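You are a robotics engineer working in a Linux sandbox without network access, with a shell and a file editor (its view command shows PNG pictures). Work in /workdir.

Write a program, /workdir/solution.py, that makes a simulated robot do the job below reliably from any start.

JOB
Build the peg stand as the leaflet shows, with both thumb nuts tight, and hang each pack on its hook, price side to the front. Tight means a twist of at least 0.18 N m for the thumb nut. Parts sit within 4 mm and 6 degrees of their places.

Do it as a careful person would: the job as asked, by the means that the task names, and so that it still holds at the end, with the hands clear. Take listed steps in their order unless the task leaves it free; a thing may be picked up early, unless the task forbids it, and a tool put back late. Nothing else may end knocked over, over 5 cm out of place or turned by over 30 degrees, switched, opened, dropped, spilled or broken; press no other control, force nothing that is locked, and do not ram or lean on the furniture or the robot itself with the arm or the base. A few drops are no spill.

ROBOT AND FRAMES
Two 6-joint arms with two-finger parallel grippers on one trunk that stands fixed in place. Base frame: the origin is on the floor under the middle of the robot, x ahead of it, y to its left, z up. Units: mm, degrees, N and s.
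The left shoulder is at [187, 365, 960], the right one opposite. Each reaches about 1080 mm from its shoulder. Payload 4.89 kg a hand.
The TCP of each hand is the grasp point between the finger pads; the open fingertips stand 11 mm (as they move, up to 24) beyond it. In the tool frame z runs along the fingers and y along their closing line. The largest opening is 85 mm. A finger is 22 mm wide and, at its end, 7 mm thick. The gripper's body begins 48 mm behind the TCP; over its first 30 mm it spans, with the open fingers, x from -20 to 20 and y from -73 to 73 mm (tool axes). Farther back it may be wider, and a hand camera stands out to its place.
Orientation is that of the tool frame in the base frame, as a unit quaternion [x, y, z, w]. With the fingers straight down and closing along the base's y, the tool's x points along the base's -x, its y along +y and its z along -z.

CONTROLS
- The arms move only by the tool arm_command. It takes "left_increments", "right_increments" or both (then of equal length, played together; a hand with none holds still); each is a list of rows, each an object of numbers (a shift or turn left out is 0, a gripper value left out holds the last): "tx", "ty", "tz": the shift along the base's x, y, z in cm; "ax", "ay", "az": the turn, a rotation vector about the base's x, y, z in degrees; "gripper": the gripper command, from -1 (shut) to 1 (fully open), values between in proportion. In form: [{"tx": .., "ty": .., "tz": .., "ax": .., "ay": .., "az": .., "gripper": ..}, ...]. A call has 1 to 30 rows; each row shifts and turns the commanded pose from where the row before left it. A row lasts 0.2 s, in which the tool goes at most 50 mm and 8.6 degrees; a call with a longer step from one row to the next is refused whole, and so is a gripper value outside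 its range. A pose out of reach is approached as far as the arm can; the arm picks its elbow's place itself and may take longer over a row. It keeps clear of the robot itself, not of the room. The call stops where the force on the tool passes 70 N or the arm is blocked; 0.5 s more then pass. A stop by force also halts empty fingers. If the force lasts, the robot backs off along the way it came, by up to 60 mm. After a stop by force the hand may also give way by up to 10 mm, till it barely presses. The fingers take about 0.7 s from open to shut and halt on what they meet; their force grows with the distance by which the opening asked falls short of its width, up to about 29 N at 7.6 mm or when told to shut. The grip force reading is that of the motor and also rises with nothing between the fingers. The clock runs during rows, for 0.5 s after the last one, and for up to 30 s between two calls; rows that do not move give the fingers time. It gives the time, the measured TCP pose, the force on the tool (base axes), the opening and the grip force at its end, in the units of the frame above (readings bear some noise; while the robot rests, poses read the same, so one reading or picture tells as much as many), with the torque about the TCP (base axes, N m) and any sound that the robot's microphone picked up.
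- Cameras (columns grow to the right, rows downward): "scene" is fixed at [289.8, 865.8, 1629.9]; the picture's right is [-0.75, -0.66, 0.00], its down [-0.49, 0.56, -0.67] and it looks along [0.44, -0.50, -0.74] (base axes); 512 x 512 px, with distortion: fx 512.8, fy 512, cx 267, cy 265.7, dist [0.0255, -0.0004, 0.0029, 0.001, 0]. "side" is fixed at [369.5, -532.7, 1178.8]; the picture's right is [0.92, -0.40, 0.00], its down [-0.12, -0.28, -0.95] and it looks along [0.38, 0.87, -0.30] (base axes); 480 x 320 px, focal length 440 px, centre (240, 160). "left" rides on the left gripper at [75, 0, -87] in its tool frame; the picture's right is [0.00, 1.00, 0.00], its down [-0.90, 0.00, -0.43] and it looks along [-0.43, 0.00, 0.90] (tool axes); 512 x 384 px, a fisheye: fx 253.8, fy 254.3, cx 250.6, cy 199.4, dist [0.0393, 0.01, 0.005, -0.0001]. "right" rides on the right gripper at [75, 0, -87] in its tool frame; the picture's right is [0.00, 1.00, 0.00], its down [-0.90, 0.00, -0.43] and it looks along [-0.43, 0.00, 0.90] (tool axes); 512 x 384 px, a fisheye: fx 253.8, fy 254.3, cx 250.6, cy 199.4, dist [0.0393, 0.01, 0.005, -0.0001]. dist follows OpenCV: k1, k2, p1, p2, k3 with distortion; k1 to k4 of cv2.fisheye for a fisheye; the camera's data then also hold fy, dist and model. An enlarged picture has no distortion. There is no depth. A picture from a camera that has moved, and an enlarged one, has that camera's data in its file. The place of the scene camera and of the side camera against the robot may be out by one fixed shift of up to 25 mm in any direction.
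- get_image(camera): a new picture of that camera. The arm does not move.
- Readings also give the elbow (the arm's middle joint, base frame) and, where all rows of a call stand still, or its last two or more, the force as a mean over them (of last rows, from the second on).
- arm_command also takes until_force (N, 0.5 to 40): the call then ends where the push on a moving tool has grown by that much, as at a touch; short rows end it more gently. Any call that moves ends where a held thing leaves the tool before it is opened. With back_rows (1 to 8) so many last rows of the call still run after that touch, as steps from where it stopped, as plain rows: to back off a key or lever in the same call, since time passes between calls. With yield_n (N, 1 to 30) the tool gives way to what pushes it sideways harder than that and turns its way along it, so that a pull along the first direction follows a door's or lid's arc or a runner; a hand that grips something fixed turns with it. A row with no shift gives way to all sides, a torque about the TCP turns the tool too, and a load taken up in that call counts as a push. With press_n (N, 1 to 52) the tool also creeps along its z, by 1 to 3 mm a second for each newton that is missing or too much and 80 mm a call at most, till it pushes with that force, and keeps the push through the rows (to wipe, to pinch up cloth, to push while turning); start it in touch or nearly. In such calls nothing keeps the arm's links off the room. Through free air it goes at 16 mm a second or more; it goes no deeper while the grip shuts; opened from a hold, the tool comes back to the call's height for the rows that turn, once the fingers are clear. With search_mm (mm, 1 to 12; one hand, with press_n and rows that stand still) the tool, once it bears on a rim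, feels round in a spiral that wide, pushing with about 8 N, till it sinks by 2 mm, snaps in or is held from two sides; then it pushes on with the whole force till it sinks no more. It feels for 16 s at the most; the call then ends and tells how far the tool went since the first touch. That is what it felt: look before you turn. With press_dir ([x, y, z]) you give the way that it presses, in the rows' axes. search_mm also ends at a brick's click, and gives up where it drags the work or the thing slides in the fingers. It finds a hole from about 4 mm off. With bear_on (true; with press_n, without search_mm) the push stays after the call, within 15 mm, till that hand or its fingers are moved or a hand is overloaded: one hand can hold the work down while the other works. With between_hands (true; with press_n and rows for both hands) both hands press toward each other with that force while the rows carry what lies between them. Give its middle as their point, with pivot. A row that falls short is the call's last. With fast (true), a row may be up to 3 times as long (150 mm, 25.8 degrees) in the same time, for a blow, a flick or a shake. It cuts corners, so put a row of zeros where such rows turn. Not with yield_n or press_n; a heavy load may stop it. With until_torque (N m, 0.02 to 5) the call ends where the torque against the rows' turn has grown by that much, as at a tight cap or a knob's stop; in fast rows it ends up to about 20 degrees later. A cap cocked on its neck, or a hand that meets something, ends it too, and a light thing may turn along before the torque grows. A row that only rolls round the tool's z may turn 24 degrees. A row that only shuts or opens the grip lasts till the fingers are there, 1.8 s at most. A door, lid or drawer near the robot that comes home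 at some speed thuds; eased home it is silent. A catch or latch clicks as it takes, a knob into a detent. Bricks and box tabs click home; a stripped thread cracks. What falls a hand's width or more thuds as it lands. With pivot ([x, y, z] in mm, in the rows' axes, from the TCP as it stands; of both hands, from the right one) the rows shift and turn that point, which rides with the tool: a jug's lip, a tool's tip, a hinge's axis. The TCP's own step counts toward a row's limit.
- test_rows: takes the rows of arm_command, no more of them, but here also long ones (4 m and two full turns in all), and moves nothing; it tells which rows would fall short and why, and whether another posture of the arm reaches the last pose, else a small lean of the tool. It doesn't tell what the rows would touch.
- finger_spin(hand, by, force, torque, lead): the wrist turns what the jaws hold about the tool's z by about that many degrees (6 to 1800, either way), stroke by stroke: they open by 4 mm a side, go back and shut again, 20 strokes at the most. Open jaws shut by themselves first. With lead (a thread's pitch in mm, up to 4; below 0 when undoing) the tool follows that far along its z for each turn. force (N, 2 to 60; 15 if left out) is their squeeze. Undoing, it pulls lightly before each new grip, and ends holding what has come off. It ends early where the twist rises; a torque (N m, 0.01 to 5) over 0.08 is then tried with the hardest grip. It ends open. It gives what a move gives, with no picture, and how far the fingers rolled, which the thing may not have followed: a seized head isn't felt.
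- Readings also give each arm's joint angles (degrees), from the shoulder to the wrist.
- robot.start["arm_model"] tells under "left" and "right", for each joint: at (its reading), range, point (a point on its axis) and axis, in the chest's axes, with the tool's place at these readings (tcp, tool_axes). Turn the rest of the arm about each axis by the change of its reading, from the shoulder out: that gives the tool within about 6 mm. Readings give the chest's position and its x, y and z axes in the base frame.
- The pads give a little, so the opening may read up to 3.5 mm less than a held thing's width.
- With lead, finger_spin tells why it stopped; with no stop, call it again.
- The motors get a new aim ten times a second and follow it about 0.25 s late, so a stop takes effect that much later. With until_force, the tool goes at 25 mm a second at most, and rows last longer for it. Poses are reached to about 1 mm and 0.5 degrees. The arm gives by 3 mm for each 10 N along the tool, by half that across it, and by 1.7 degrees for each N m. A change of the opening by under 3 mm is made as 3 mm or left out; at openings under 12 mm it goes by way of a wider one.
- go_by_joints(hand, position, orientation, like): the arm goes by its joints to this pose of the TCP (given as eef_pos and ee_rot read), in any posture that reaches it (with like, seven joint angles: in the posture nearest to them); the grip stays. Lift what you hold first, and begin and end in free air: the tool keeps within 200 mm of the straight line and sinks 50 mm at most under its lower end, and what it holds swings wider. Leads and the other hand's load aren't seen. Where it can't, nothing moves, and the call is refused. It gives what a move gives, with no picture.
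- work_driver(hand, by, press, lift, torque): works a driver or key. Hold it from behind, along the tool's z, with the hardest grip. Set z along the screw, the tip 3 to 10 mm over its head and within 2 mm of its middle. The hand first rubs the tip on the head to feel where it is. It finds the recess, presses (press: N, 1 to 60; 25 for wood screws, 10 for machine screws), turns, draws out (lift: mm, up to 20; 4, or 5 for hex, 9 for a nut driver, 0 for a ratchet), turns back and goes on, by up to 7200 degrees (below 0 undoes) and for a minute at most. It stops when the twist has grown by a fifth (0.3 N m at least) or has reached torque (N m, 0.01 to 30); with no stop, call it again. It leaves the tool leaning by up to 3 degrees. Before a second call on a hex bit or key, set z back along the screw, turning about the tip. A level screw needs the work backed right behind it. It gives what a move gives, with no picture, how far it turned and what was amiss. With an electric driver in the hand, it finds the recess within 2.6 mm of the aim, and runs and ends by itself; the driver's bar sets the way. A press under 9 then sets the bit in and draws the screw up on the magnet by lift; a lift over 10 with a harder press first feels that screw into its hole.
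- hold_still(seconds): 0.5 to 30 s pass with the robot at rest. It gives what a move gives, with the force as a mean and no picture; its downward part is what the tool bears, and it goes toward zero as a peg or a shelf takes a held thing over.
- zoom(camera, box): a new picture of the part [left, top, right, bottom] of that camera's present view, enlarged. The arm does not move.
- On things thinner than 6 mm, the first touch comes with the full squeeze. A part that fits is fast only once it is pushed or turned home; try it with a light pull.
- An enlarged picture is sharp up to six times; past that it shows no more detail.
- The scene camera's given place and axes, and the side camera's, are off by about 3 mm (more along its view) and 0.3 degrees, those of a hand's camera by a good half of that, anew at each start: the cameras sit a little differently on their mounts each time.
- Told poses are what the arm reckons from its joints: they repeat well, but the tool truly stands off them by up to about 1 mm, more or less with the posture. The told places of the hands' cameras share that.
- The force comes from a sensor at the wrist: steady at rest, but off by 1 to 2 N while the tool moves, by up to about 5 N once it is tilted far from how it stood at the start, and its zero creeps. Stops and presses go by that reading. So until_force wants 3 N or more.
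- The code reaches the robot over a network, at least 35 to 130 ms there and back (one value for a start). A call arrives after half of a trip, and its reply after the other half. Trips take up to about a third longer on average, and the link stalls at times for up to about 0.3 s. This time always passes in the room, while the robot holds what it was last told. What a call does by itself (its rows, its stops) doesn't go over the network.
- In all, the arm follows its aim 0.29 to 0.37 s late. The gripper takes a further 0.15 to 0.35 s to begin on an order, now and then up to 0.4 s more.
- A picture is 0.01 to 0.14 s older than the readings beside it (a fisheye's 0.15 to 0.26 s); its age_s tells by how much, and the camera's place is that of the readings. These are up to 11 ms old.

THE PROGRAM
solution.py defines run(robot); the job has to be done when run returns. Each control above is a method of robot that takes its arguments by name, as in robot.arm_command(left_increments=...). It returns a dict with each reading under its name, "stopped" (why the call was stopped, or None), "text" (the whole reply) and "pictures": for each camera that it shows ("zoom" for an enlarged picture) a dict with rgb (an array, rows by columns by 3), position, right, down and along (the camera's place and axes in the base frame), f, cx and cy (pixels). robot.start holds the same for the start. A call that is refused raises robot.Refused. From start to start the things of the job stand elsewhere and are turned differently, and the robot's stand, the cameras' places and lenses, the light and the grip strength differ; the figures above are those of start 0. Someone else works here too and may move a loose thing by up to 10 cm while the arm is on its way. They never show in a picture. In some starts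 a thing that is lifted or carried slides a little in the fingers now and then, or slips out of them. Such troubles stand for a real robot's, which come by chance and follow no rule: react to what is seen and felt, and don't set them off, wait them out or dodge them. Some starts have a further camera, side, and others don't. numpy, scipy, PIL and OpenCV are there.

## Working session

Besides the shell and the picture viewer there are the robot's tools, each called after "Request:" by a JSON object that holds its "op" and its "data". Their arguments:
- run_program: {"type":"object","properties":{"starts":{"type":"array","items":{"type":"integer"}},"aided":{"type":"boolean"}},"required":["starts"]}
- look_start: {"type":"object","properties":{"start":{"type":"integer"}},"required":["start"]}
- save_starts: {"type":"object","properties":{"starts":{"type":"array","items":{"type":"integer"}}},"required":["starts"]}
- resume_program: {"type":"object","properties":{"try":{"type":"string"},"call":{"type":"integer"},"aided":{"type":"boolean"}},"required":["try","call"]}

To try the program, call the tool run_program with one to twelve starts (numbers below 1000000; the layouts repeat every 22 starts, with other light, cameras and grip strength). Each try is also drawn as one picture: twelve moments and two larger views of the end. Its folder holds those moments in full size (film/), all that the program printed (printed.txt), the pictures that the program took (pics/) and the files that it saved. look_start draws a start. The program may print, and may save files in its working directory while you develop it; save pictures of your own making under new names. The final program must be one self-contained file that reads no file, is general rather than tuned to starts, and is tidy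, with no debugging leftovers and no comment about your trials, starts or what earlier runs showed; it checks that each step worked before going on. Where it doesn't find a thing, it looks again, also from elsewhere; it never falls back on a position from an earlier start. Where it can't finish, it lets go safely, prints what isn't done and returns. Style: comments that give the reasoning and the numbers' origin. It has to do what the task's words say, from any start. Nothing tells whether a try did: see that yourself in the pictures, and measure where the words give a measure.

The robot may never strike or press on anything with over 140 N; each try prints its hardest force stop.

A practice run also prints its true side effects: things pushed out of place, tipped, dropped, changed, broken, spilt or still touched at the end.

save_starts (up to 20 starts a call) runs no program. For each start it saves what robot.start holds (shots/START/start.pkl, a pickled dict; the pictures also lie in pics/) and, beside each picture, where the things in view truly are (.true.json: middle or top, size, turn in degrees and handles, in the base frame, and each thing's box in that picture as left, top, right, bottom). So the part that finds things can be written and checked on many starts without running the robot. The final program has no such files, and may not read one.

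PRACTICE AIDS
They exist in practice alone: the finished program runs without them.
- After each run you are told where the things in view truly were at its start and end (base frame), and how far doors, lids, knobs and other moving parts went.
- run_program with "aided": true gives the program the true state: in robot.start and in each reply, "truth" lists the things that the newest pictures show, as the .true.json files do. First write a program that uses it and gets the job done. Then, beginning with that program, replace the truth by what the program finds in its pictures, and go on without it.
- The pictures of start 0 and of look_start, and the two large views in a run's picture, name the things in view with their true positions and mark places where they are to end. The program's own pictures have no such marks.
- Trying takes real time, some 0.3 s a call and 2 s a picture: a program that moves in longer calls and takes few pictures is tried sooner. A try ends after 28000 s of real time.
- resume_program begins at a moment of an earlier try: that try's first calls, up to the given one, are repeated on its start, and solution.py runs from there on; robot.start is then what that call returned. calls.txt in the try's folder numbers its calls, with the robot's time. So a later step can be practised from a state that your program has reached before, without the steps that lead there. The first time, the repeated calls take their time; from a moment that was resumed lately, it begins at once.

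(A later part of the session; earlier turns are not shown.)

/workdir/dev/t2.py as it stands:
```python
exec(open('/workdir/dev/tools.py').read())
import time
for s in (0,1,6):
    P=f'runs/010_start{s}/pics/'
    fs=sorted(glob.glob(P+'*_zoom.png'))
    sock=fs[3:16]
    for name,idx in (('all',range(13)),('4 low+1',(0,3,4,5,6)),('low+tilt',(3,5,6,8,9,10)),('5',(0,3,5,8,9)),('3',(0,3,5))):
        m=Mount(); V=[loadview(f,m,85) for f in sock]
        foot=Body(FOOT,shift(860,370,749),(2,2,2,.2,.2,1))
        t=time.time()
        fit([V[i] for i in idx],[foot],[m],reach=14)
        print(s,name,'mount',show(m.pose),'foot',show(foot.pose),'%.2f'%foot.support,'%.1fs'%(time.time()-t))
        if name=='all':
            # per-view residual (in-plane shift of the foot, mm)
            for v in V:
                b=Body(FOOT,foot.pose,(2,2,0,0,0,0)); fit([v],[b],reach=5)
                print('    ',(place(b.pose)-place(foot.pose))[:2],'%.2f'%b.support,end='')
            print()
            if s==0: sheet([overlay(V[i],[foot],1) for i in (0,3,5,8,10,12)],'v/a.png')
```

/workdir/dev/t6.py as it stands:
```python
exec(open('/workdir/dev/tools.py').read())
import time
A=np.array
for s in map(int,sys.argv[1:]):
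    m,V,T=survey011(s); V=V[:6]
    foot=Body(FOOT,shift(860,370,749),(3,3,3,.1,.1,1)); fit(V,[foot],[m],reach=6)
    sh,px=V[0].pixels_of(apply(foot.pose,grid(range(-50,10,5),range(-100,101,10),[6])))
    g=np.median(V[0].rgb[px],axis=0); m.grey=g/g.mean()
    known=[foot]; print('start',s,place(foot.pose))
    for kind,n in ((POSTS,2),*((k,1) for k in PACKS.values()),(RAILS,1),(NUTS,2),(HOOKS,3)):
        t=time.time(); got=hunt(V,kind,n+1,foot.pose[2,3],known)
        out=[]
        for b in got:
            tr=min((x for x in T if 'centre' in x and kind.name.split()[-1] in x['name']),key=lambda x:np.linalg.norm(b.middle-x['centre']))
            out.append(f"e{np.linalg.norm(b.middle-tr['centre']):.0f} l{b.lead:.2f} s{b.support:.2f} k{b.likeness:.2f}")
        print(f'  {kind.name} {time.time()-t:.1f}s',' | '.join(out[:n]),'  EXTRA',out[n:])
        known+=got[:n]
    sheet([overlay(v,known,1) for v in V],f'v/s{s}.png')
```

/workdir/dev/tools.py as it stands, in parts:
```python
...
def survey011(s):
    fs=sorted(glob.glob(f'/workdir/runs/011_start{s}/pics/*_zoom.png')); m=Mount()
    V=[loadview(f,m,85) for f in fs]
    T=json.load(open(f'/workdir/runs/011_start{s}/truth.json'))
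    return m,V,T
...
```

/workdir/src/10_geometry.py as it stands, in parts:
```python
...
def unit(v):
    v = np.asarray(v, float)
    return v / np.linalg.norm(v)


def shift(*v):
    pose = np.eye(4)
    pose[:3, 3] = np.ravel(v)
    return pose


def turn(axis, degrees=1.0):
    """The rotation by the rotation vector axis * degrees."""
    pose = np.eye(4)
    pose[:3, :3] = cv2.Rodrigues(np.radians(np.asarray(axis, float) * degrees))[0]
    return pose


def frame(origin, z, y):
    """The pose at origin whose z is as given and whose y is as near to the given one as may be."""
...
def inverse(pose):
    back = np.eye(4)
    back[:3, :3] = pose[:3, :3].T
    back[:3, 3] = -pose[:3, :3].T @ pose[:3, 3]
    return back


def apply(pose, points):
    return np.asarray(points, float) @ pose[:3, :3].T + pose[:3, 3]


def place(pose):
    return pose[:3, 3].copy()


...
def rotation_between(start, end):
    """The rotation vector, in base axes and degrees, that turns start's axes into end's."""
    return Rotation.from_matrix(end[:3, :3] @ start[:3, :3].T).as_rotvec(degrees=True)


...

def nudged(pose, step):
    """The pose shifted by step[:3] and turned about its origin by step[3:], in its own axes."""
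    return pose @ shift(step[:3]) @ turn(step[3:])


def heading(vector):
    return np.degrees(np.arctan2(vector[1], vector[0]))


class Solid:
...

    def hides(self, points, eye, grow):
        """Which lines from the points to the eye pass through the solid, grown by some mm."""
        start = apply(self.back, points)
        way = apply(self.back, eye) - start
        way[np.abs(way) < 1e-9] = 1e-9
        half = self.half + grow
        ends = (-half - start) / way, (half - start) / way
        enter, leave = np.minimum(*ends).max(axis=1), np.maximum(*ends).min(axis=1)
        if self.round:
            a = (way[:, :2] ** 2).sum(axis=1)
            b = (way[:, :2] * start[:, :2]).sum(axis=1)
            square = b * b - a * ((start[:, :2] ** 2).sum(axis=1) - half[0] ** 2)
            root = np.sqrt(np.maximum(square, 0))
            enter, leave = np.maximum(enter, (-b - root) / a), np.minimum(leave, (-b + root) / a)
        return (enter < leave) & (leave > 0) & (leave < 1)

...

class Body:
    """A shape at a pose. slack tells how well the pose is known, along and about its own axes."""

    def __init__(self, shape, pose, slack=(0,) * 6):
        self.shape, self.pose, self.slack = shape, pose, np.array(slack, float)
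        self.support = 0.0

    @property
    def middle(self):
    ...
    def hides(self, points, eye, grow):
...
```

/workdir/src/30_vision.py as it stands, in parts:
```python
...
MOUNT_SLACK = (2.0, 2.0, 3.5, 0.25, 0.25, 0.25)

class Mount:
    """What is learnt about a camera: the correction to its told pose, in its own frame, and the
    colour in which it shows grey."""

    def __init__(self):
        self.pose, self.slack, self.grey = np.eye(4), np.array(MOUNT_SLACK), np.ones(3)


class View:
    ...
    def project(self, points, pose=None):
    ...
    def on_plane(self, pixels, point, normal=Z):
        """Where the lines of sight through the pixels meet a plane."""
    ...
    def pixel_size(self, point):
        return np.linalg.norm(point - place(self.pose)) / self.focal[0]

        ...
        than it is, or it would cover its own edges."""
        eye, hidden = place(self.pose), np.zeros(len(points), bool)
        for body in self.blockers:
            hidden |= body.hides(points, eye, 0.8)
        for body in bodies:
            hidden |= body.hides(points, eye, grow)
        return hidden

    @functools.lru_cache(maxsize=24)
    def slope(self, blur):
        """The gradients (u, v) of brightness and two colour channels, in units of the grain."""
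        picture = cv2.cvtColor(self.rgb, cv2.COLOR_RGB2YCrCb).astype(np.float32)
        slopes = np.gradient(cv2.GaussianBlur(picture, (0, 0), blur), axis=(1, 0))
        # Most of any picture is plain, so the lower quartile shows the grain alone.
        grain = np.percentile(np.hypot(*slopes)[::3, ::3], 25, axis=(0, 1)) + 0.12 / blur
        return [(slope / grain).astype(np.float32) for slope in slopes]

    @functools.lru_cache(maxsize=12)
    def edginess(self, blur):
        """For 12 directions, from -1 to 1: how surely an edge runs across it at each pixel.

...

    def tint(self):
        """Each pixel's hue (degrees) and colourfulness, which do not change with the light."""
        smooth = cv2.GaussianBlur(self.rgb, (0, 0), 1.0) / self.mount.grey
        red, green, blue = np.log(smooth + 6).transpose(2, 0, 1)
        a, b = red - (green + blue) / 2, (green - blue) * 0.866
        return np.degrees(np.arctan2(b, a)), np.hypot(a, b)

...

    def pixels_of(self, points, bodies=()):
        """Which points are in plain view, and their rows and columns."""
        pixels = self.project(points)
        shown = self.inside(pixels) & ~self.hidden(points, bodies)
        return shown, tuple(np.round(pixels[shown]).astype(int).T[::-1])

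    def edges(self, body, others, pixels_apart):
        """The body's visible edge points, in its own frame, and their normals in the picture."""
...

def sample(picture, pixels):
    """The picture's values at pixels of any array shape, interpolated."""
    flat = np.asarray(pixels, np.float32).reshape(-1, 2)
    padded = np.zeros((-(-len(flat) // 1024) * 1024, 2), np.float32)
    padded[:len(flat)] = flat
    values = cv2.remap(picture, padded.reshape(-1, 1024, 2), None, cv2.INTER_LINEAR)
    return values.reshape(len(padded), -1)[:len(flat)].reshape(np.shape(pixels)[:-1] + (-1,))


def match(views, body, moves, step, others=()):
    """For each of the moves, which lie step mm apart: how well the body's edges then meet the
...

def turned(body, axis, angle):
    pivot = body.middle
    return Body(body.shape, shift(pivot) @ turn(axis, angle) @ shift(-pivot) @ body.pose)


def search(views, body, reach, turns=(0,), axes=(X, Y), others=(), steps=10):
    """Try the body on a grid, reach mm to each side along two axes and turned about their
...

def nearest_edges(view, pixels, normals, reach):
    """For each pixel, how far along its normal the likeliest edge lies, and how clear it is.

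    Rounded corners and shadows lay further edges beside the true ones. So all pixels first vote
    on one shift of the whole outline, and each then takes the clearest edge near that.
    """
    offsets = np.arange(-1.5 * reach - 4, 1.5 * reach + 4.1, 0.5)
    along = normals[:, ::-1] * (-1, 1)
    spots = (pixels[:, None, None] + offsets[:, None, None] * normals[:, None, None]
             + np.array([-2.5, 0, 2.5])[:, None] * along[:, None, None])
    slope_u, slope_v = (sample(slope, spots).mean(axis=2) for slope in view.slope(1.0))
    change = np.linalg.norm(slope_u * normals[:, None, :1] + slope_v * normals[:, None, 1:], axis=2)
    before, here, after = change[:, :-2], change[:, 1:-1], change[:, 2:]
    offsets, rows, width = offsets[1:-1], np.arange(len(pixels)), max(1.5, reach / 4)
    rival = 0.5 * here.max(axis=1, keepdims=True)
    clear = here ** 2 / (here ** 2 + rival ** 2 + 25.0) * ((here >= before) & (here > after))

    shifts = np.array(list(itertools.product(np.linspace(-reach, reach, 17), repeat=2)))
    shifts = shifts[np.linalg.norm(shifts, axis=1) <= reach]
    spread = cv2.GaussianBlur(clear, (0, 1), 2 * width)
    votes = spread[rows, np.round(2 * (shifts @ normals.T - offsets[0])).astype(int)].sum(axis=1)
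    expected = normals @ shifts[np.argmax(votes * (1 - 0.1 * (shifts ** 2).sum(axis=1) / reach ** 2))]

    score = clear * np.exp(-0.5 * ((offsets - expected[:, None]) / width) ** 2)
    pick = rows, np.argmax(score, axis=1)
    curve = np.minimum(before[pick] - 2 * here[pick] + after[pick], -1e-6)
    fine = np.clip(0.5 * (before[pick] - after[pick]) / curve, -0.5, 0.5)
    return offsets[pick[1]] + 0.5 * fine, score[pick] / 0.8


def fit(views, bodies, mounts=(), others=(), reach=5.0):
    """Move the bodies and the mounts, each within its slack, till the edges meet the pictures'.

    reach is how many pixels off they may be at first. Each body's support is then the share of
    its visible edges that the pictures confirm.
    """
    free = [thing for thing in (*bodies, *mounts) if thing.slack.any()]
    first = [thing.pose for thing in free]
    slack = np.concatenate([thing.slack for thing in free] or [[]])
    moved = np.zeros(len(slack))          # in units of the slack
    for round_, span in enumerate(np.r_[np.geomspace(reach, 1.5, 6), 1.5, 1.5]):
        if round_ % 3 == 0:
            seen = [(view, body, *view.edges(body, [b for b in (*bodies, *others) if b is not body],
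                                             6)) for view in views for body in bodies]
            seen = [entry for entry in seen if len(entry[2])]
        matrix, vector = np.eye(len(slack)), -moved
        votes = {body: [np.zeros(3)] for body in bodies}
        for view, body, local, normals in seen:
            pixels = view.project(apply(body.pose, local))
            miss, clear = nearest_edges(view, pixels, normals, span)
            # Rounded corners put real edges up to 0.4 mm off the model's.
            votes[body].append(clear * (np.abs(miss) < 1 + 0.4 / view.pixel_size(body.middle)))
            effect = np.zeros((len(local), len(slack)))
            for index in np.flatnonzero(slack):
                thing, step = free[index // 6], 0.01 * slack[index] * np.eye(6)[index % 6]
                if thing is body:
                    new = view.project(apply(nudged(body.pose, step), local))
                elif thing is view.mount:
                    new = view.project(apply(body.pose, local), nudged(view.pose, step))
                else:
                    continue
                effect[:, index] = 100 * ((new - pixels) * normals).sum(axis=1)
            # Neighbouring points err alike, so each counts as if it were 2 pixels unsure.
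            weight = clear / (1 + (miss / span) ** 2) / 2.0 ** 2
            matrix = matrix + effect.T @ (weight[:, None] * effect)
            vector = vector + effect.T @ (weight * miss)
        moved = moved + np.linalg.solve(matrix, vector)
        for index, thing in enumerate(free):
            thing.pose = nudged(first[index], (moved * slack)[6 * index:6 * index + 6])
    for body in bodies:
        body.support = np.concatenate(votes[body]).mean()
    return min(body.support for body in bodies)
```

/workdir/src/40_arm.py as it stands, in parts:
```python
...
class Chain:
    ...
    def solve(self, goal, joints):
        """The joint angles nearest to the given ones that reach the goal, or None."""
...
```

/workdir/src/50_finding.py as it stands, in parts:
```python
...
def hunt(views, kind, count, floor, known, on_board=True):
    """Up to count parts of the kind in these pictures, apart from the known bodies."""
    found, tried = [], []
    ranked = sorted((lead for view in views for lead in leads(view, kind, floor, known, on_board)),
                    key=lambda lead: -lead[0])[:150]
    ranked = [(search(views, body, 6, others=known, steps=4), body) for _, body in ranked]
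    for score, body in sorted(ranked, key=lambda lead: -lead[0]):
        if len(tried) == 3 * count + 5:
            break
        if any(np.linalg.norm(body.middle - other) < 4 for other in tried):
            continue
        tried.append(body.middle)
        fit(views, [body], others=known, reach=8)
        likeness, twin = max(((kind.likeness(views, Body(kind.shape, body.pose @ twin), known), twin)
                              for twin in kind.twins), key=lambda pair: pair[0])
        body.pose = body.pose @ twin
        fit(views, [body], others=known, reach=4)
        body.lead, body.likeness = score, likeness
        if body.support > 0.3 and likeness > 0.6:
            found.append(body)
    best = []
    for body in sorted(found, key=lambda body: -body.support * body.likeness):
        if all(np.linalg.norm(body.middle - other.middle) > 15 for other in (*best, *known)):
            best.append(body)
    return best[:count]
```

View /workdir/v/a.png

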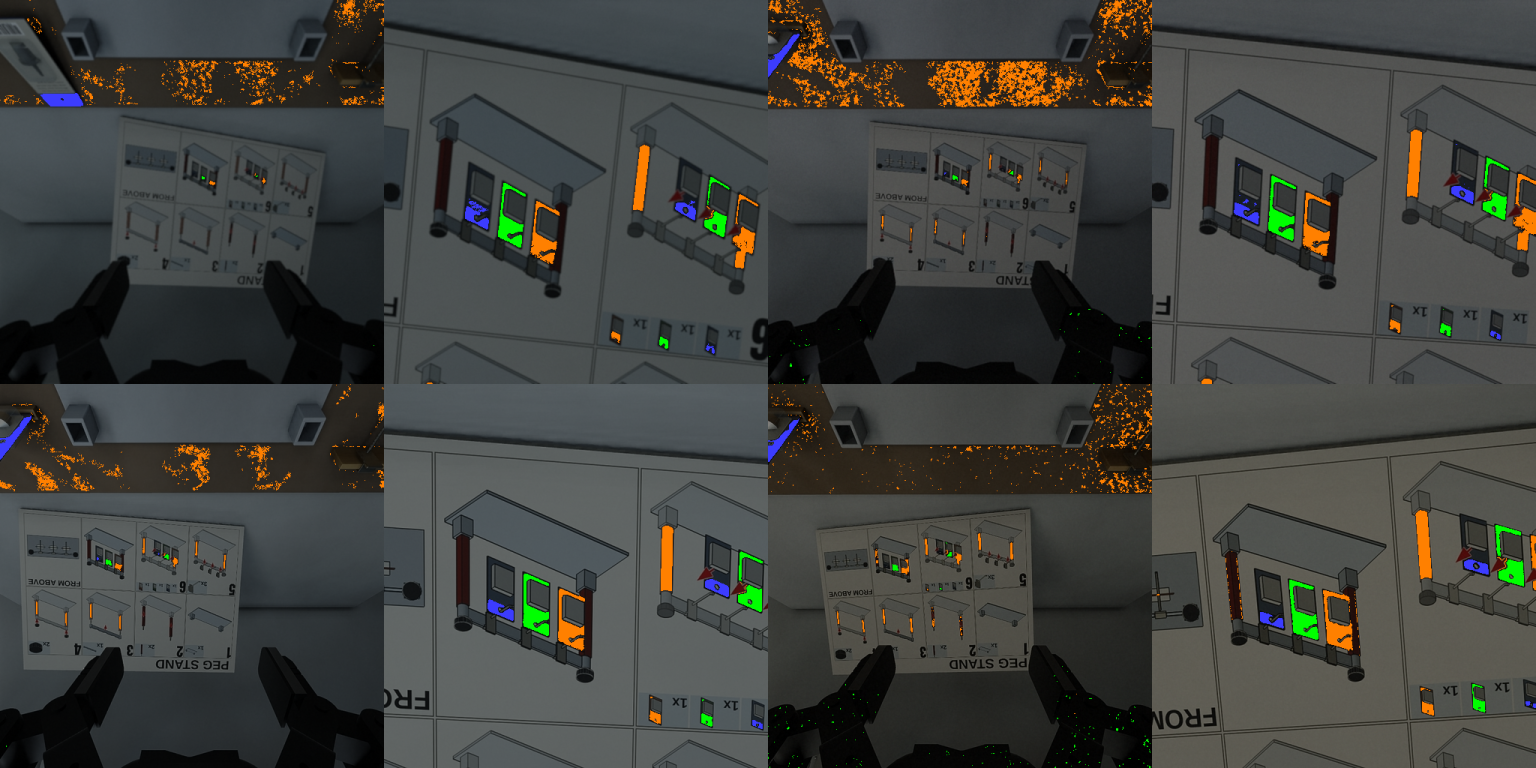

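```bash
cd /workdir && python3 - <<'EOF'
s=open('src/10_geometry.py').read()
s=s.replace('''def nudged(pose, step):
    """The pose shifted by step[:3] and turned about its origin by step[3:], in its own axes."""
    return pose @ shift(step[:3]) @ turn(step[3:])


''','''def step_between(start, end):
    """The shift and the rotation vector from start to end, in start's axes."""
    return np.r_[place(inverse(start) @ end), rotation_between(np.eye(4), inverse(start) @ end)]


''')
a=s.index('class Body:'); b=s.index('    def hides(self, points, eye, grow):\n        back = inverse')
s=s[:a]+'''class Adjustable:
    """Something whose pose the pictures may correct. slack tells how far it may be from the first
    guess, along and about the axes of the pivot, which is given in its own frame."""

    def __init__(self, pose, slack, pivot):
        self.pose, self.guess, self.slack, self.pivot = pose, pose, np.array(slack, float), pivot

    def stepped(self, step):
        return self.guess @ self.pivot @ shift(step[:3]) @ turn(step[3:]) @ inverse(self.pivot)

    @property
    def step(self):
        return step_between(self.guess @ self.pivot, self.pose @ self.pivot)


class Body(Adjustable):
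    """A shape at a pose. support is the share of its edges that the pictures confirmed."""

    def __init__(self, shape, pose, slack=(0,) * 6, pivot=None):
        super().__init__(pose, slack, shift(shape.middle) if pivot is None else pivot)
        self.shape, self.support = shape, 0.0

    @property
    def middle(self):
        return apply(self.pose, self.shape.middle)

    def at(self, *point):
        return apply(self.pose, point)

    def loosened(self, *slack):
        return Body(self.shape, self.pose, slack)

'''+s[b:]
open('src/10_geometry.py','w').write(s)

s=open('src/30_vision.py').read()
s=s.replace("class Mount:","class Mount(Adjustable):")
s=s.replace("        self.pose, self.slack, self.grey = np.eye(4), np.array(MOUNT_SLACK), np.ones(3)\n","        super().__init__(np.eye(4), MOUNT_SLACK, np.eye(4))\n        self.grey = np.ones(3)\n")
a=s.index('    def tint(self):'); b=s.index('    def pixels_of')
s=s[:a]+'''    @functools.lru_cache(maxsize=24)
    def mask(self, colour):
        return colour_mask(self.rgb / self.mount.grey, colour)

'''+s[b:]
s=s.replace('''def sample(picture, pixels):''','''def colour_mask(balanced, colour):
    """Where a picture has the colour. Hue and colourfulness are taken from the ratios of the
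    channels, which do not change with the brightness."""
    red, green, blue = np.log(cv2.GaussianBlur(balanced, (0, 0), 1.0) + 6).transpose(2, 0, 1)
    tint = red - (green + blue) / 2, (green - blue) * 0.866
    hue, spread, least, most = colour
    return ((np.abs((heading(tint) - hue + 180) % 360 - 180) <= spread)
            & (least <= np.hypot(*tint)) & (np.hypot(*tint) < most))


def sample(picture, pixels):''')
a=s.index('def turned(body'); b=s.index('def nearest_edges')
s=s[:a]+'''def search(views, body, reach, turns=(0,), axes=(X, Y), others=(), steps=8):
    """Try the body on a grid, reach mm to each side along two axes, and turned about their
    normal at its pivot. Moves it to the best place, or to the nearer of two that are nearly as
    good, and gives the score."""
    grid = np.array(list(itertools.product(np.linspace(-1, 1, 2 * steps + 1), repeat=2)))
    moves, pivot, best = reach * grid @ np.array(axes), place(body.pose @ body.pivot), (-1, None)
    for angle in turns:
        pose = shift(pivot) @ turn(np.cross(*axes), angle) @ shift(-pivot) @ body.pose
        scores = (match(views, Body(body.shape, pose), moves, reach / steps, others)
                  - 0.02 * (np.linalg.norm(grid, axis=1) + abs(angle) / max(1, *turns)))
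        if scores.max() > best[0]:
            best = scores.max(), shift(moves[scores.argmax()]) @ pose
    body.pose = best[1]
    return best[0]


'''+s[b:]
a=s.index('def fit(')
s=s[:a]+'''def fit(views, bodies, mounts=(), others=(), reach=5.0):
    """Move the bodies and the mounts, each within its slack, till the edges meet the pictures'.

    reach is how many pixels off they may be at first. Gives the least of the bodies' supports.
    """
    free = [thing for thing in (*bodies, *mounts) if thing.slack.any()]
    slack = np.concatenate([thing.slack for thing in free] or [[]])
    steps = np.concatenate([thing.step for thing in free] or [[]])
    for round_, span in enumerate(np.r_[np.geomspace(reach, 1.5, 6), 1.5, 1.5]):
        if round_ % 3 == 0:
            seen = [(view, body, *view.edges(body, [b for b in (*bodies, *others) if b is not body],
                                             6)) for view in views for body in bodies]
            seen = [entry for entry in seen if len(entry[2])]
        # The unknowns are in units of the slack. The pull back to the first guess fades for one
        # that is far out, so that a real slide in one direction is not spread over the others.
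        moved = steps / np.where(slack, slack, np.inf)
        pull = 1 / (1 + (moved / 3) ** 2)
        matrix, vector = np.diag(pull), -pull * moved
        votes = {body: [np.zeros(3)] for body in bodies}
        for view, body, local, normals in seen:
            pixels = view.project(apply(body.pose, local))
            miss, clear = nearest_edges(view, pixels, normals, span)
            # Rounded corners put real edges some 0.3 mm off the model's.
            unsure = 0.5 + 0.3 / view.pixel_size(apply(body.pose, local.mean(axis=0)))
            votes[body].append(clear * (np.abs(miss) < 0.5 + 1.3 * unsure))
            effect = np.zeros((len(local), len(slack)))
            for index in np.flatnonzero(slack):
                thing, first = free[index // 6], index - index % 6
                if thing in (body, view.mount):
                    pose = thing.stepped(steps[first:first + 6]
                                         + 0.01 * slack[index] * np.eye(6)[index % 6])
                    new = (view.project(apply(pose, local)) if thing is body
                           else view.project(apply(body.pose, local), view.told @ pose))
                    effect[:, index] = 100 * ((new - pixels) * normals).sum(axis=1)
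            # Points on one edge err alike, so a whole outline counts as 30 points at the most.
            weight = clear / (1 + (miss / span) ** 2) / unsure ** 2 * min(1, 30 / len(local))
            matrix = matrix + effect.T @ (weight[:, None] * effect)
            vector = vector + effect.T @ (weight * miss)
        steps = steps + slack * np.linalg.solve(matrix, vector)
        for index, thing in enumerate(free):
            thing.pose = thing.stepped(steps[6 * index:6 * index + 6])
    for body in bodies:
        body.support = np.concatenate(votes[body]).mean()
    return min(body.support for body in bodies)
'''
open('src/30_vision.py','w').write(s)

s=open('src/50_finding.py').read()
s=s.replace('''        body.pose = body.pose @ twin
        fit(views, [body], others=known, reach=4)
''','''        body = Body(kind.shape, body.pose @ twin, body.slack)
        fit(views, [body], others=known, reach=6)
''')
s+='''

# In the leaflet's print the packs' colours are duller.
PRINTED = {"orange": (20, 12, 0.25, 9), "green": (115, 40, 0.13, 9), "blue": (-140, 25, 0.25, 9)}


def printed_masks(view):
    """Where light paper bears each of the packs' colours."""
    paper = np.percentile(view.rgb.reshape(-1, 3), 70, axis=0)
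    light = cv2.blur(view.rgb[..., 1], (61, 61)) > 0.5 * paper[1]
    return {name: (colour_mask(view.rgb * paper.mean() / paper, colour) & light).astype(np.float32)
            for name, colour in PRINTED.items()}


def green_prints(masks):
    """The boxes (left, top, width, height) of the green patches, the largest first. Nothing in
    the leaflet is green but the one pack."""
    joined = cv2.morphologyEx(masks["green"].astype(np.uint8), cv2.MORPH_CLOSE, np.ones((5, 5)))
    boxes = cv2.connectedComponentsWithStats(joined)[2][1:]
    return [found[:4] for found in sorted(boxes, key=lambda found: -found[4])[:3] if found[4] > 8]


def read_order(view, to_the_left):
    """The packs' colours from left to right in an enlarged part of the leaflet, or None.

    The three are drawn alike, evenly spaced in a row, and closer together than they are wide
    twice over; that tells them from the parts list and from the posts, which are orange too.
    """
    masks, scores = printed_masks(view), {}
    for left, top, width, height in green_prints(masks):
        if not 25 < width < 80:
            continue
        pattern = np.pad(masks["green"][top:top + height, left:left + width], 4)
        alike = {name: cv2.matchTemplate(np.pad(mask, 400), pattern, cv2.TM_CCOEFF_NORMED)
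                 for name, mask in masks.items()}
        pitches = np.mgrid[-2 * width:2 * width, -2 * width:2 * width].reshape(2, -1).T
        lengths = np.linalg.norm(pitches, axis=1)
        pitches = pitches[(0.9 * width < lengths) & (lengths < 2 * width)
                          & (pitches @ unit(to_the_left) < -0.6 * lengths)]
        for order in itertools.permutations(masks):
            spots = {name: (left + 396, top + 396) + (slot - order.index("green")) * pitches
                     for slot, name in enumerate(order)}
            score = np.min([alike[name][v, u] for name, spot in spots.items()
                            for u, v in [spot.T]], axis=0).max()
            scores[order] = max(score, scores.get(order, 0))
    ranked = sorted(scores, key=scores.get, reverse=True)
    print([(o,round(float(scores[o]),2)) for o in ranked[:2]])
    return ranked[0] if ranked and scores[ranked[0]] > max(0.45, scores[ranked[1]] + 0.15) else None
'''
open('src/50_finding.py','w').write(s)
EOF
cat > dev/t8.py <<'EOF'
exec(open('/workdir/dev/tools.py').read())
for s in (1,2,3,5,6,7,9,10):
    m,V,T=survey011(s)
    print(s,[list(map(int,b)) for b in green_prints(printed_masks(V[6]))],[list(map(int,b)) for b in green_prints(printed_masks(V[7]))])
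    v=V[7]; p=v.on_plane(v.size/2,820*Z)[0]
    read_order(v,v.project(p+Y)-v.project(p))
EOF
python3 dev/t8.py; python3 dev/t2.py | grep -v "^    "|grep all; python3 dev/t6.py 1
```

```text
1 [[268, 234, 6, 6]] [[152, 243, 38, 88], [427, 282, 30, 35], [430, 235, 31, 39]]
[(('orange', 'green', 'blue'), 0.76), (('green', 'blue', 'orange'), 0.22)]
2 [[252, 226, 9, 9], [333, 213, 7, 7]] [[151, 249, 34, 81], [437, 242, 34, 36], [438, 195, 34, 44]]
[(('orange', 'green', 'blue'), 0.65), (('green', 'blue', 'orange'), 0.3)]
3 [[246, 233, 8, 8], [322, 228, 6, 6]] [[155, 234, 37, 87], [440, 257, 33, 36], [443, 210, 33, 41]]
[(('orange', 'green', 'blue'), 0.78), (('green', 'blue', 'orange'), 0.27)]
5 [[169, 244, 8, 9], [240, 227, 6, 7]] [[174, 255, 38, 78], [455, 224, 35, 36], [451, 178, 35, 44]]
[(('orange', 'green', 'blue'), 0.5), (('green', 'blue', 'orange'), 0.28)]
6 [[238, 250, 6, 6], [311, 230, 4, 5]] [[148, 252, 40, 80], [442, 211, 37, 36], [438, 165, 36, 43]]
[(('orange', 'green', 'blue'), 0.76), (('green', 'blue', 'orange'), 0.28)]
7 [[141, 233, 8, 10], [218, 227, 8, 7]] [[185, 252, 35, 84], [472, 268, 33, 36], [473, 223, 33, 41]]
[(('orange', 'green', 'blue'), 0.72), (('green', 'blue', 'orange'), 0.32)]
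9 [[207, 235, 8, 9], [283, 223, 7, 7]] [[168, 245, 36, 84], [457, 240, 34, 37], [458, 193, 33, 44]]
[(('orange', 'green', 'blue'), 0.71), (('green', 'blue', 'orange'), 0.32)]
10 [[166, 240, 8, 10], [239, 224, 6, 6]] [[182, 261, 39, 79], [462, 233, 35, 37], [457, 188, 35, 44]]
[(('orange', 'green', 'blue'), 0.46), (('green', 'blue', 'orange'), 0.27)]
0 all mount [ 0.88  0.37 -0.84] r[-0.18 -0.04 -0.2 ] foot [859.93 370.07 748.92] r[0.04 0.01 0.02] 0.61 1.8s
1 all mount [-1.39 -0.95 -3.12] r[-0.06  0.01  0.04] foot [860.02 369.73 749.62] r[ 0.09 -0.01  0.06] 0.66 1.7s
6 all mount [ 2.06 -0.98 -4.34] r[-0.24  0.05  0.  ] foot [859.74 369.51 749.21] r[0.01 0.04 0.01] 0.66 1.7s
start 1 [859.96 370.48 749.28]
  post 3.5s e1 l0.53 s0.65 k0.97 | e3 l0.37 s0.68 k0.87   EXTRA ['e15 l0.25 s0.52 k0.65']
  orange pack 2.8s e2 l0.62 s0.77 k0.93   EXTRA ['e39 l0.22 s0.50 k0.77']
  green pack 2.0s e2 l0.59 s0.88 k0.99   EXTRA ['e38 l0.19 s0.52 k0.73']
  blue pack 2.6s e2 l0.40 s0.80 k0.99   EXTRA ['e90 l0.18 s0.37 k0.95']
  rail 12.3s e1 l0.47 s0.80 k0.99   EXTRA ['e19 l0.25 s0.48 k0.99']
  thumb nut 0.4s e1 l0.69 s0.75 k0.99 | e1 l0.65 s0.68 k0.98   EXTRA []
  hook 11.3s e2 l0.33 s0.63 k0.98 | e3 l0.35 s0.57 k0.99 | e3 l0.23 s0.45 k0.98   EXTRA ['e584 l0.23 s0.47 k0.83']
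```

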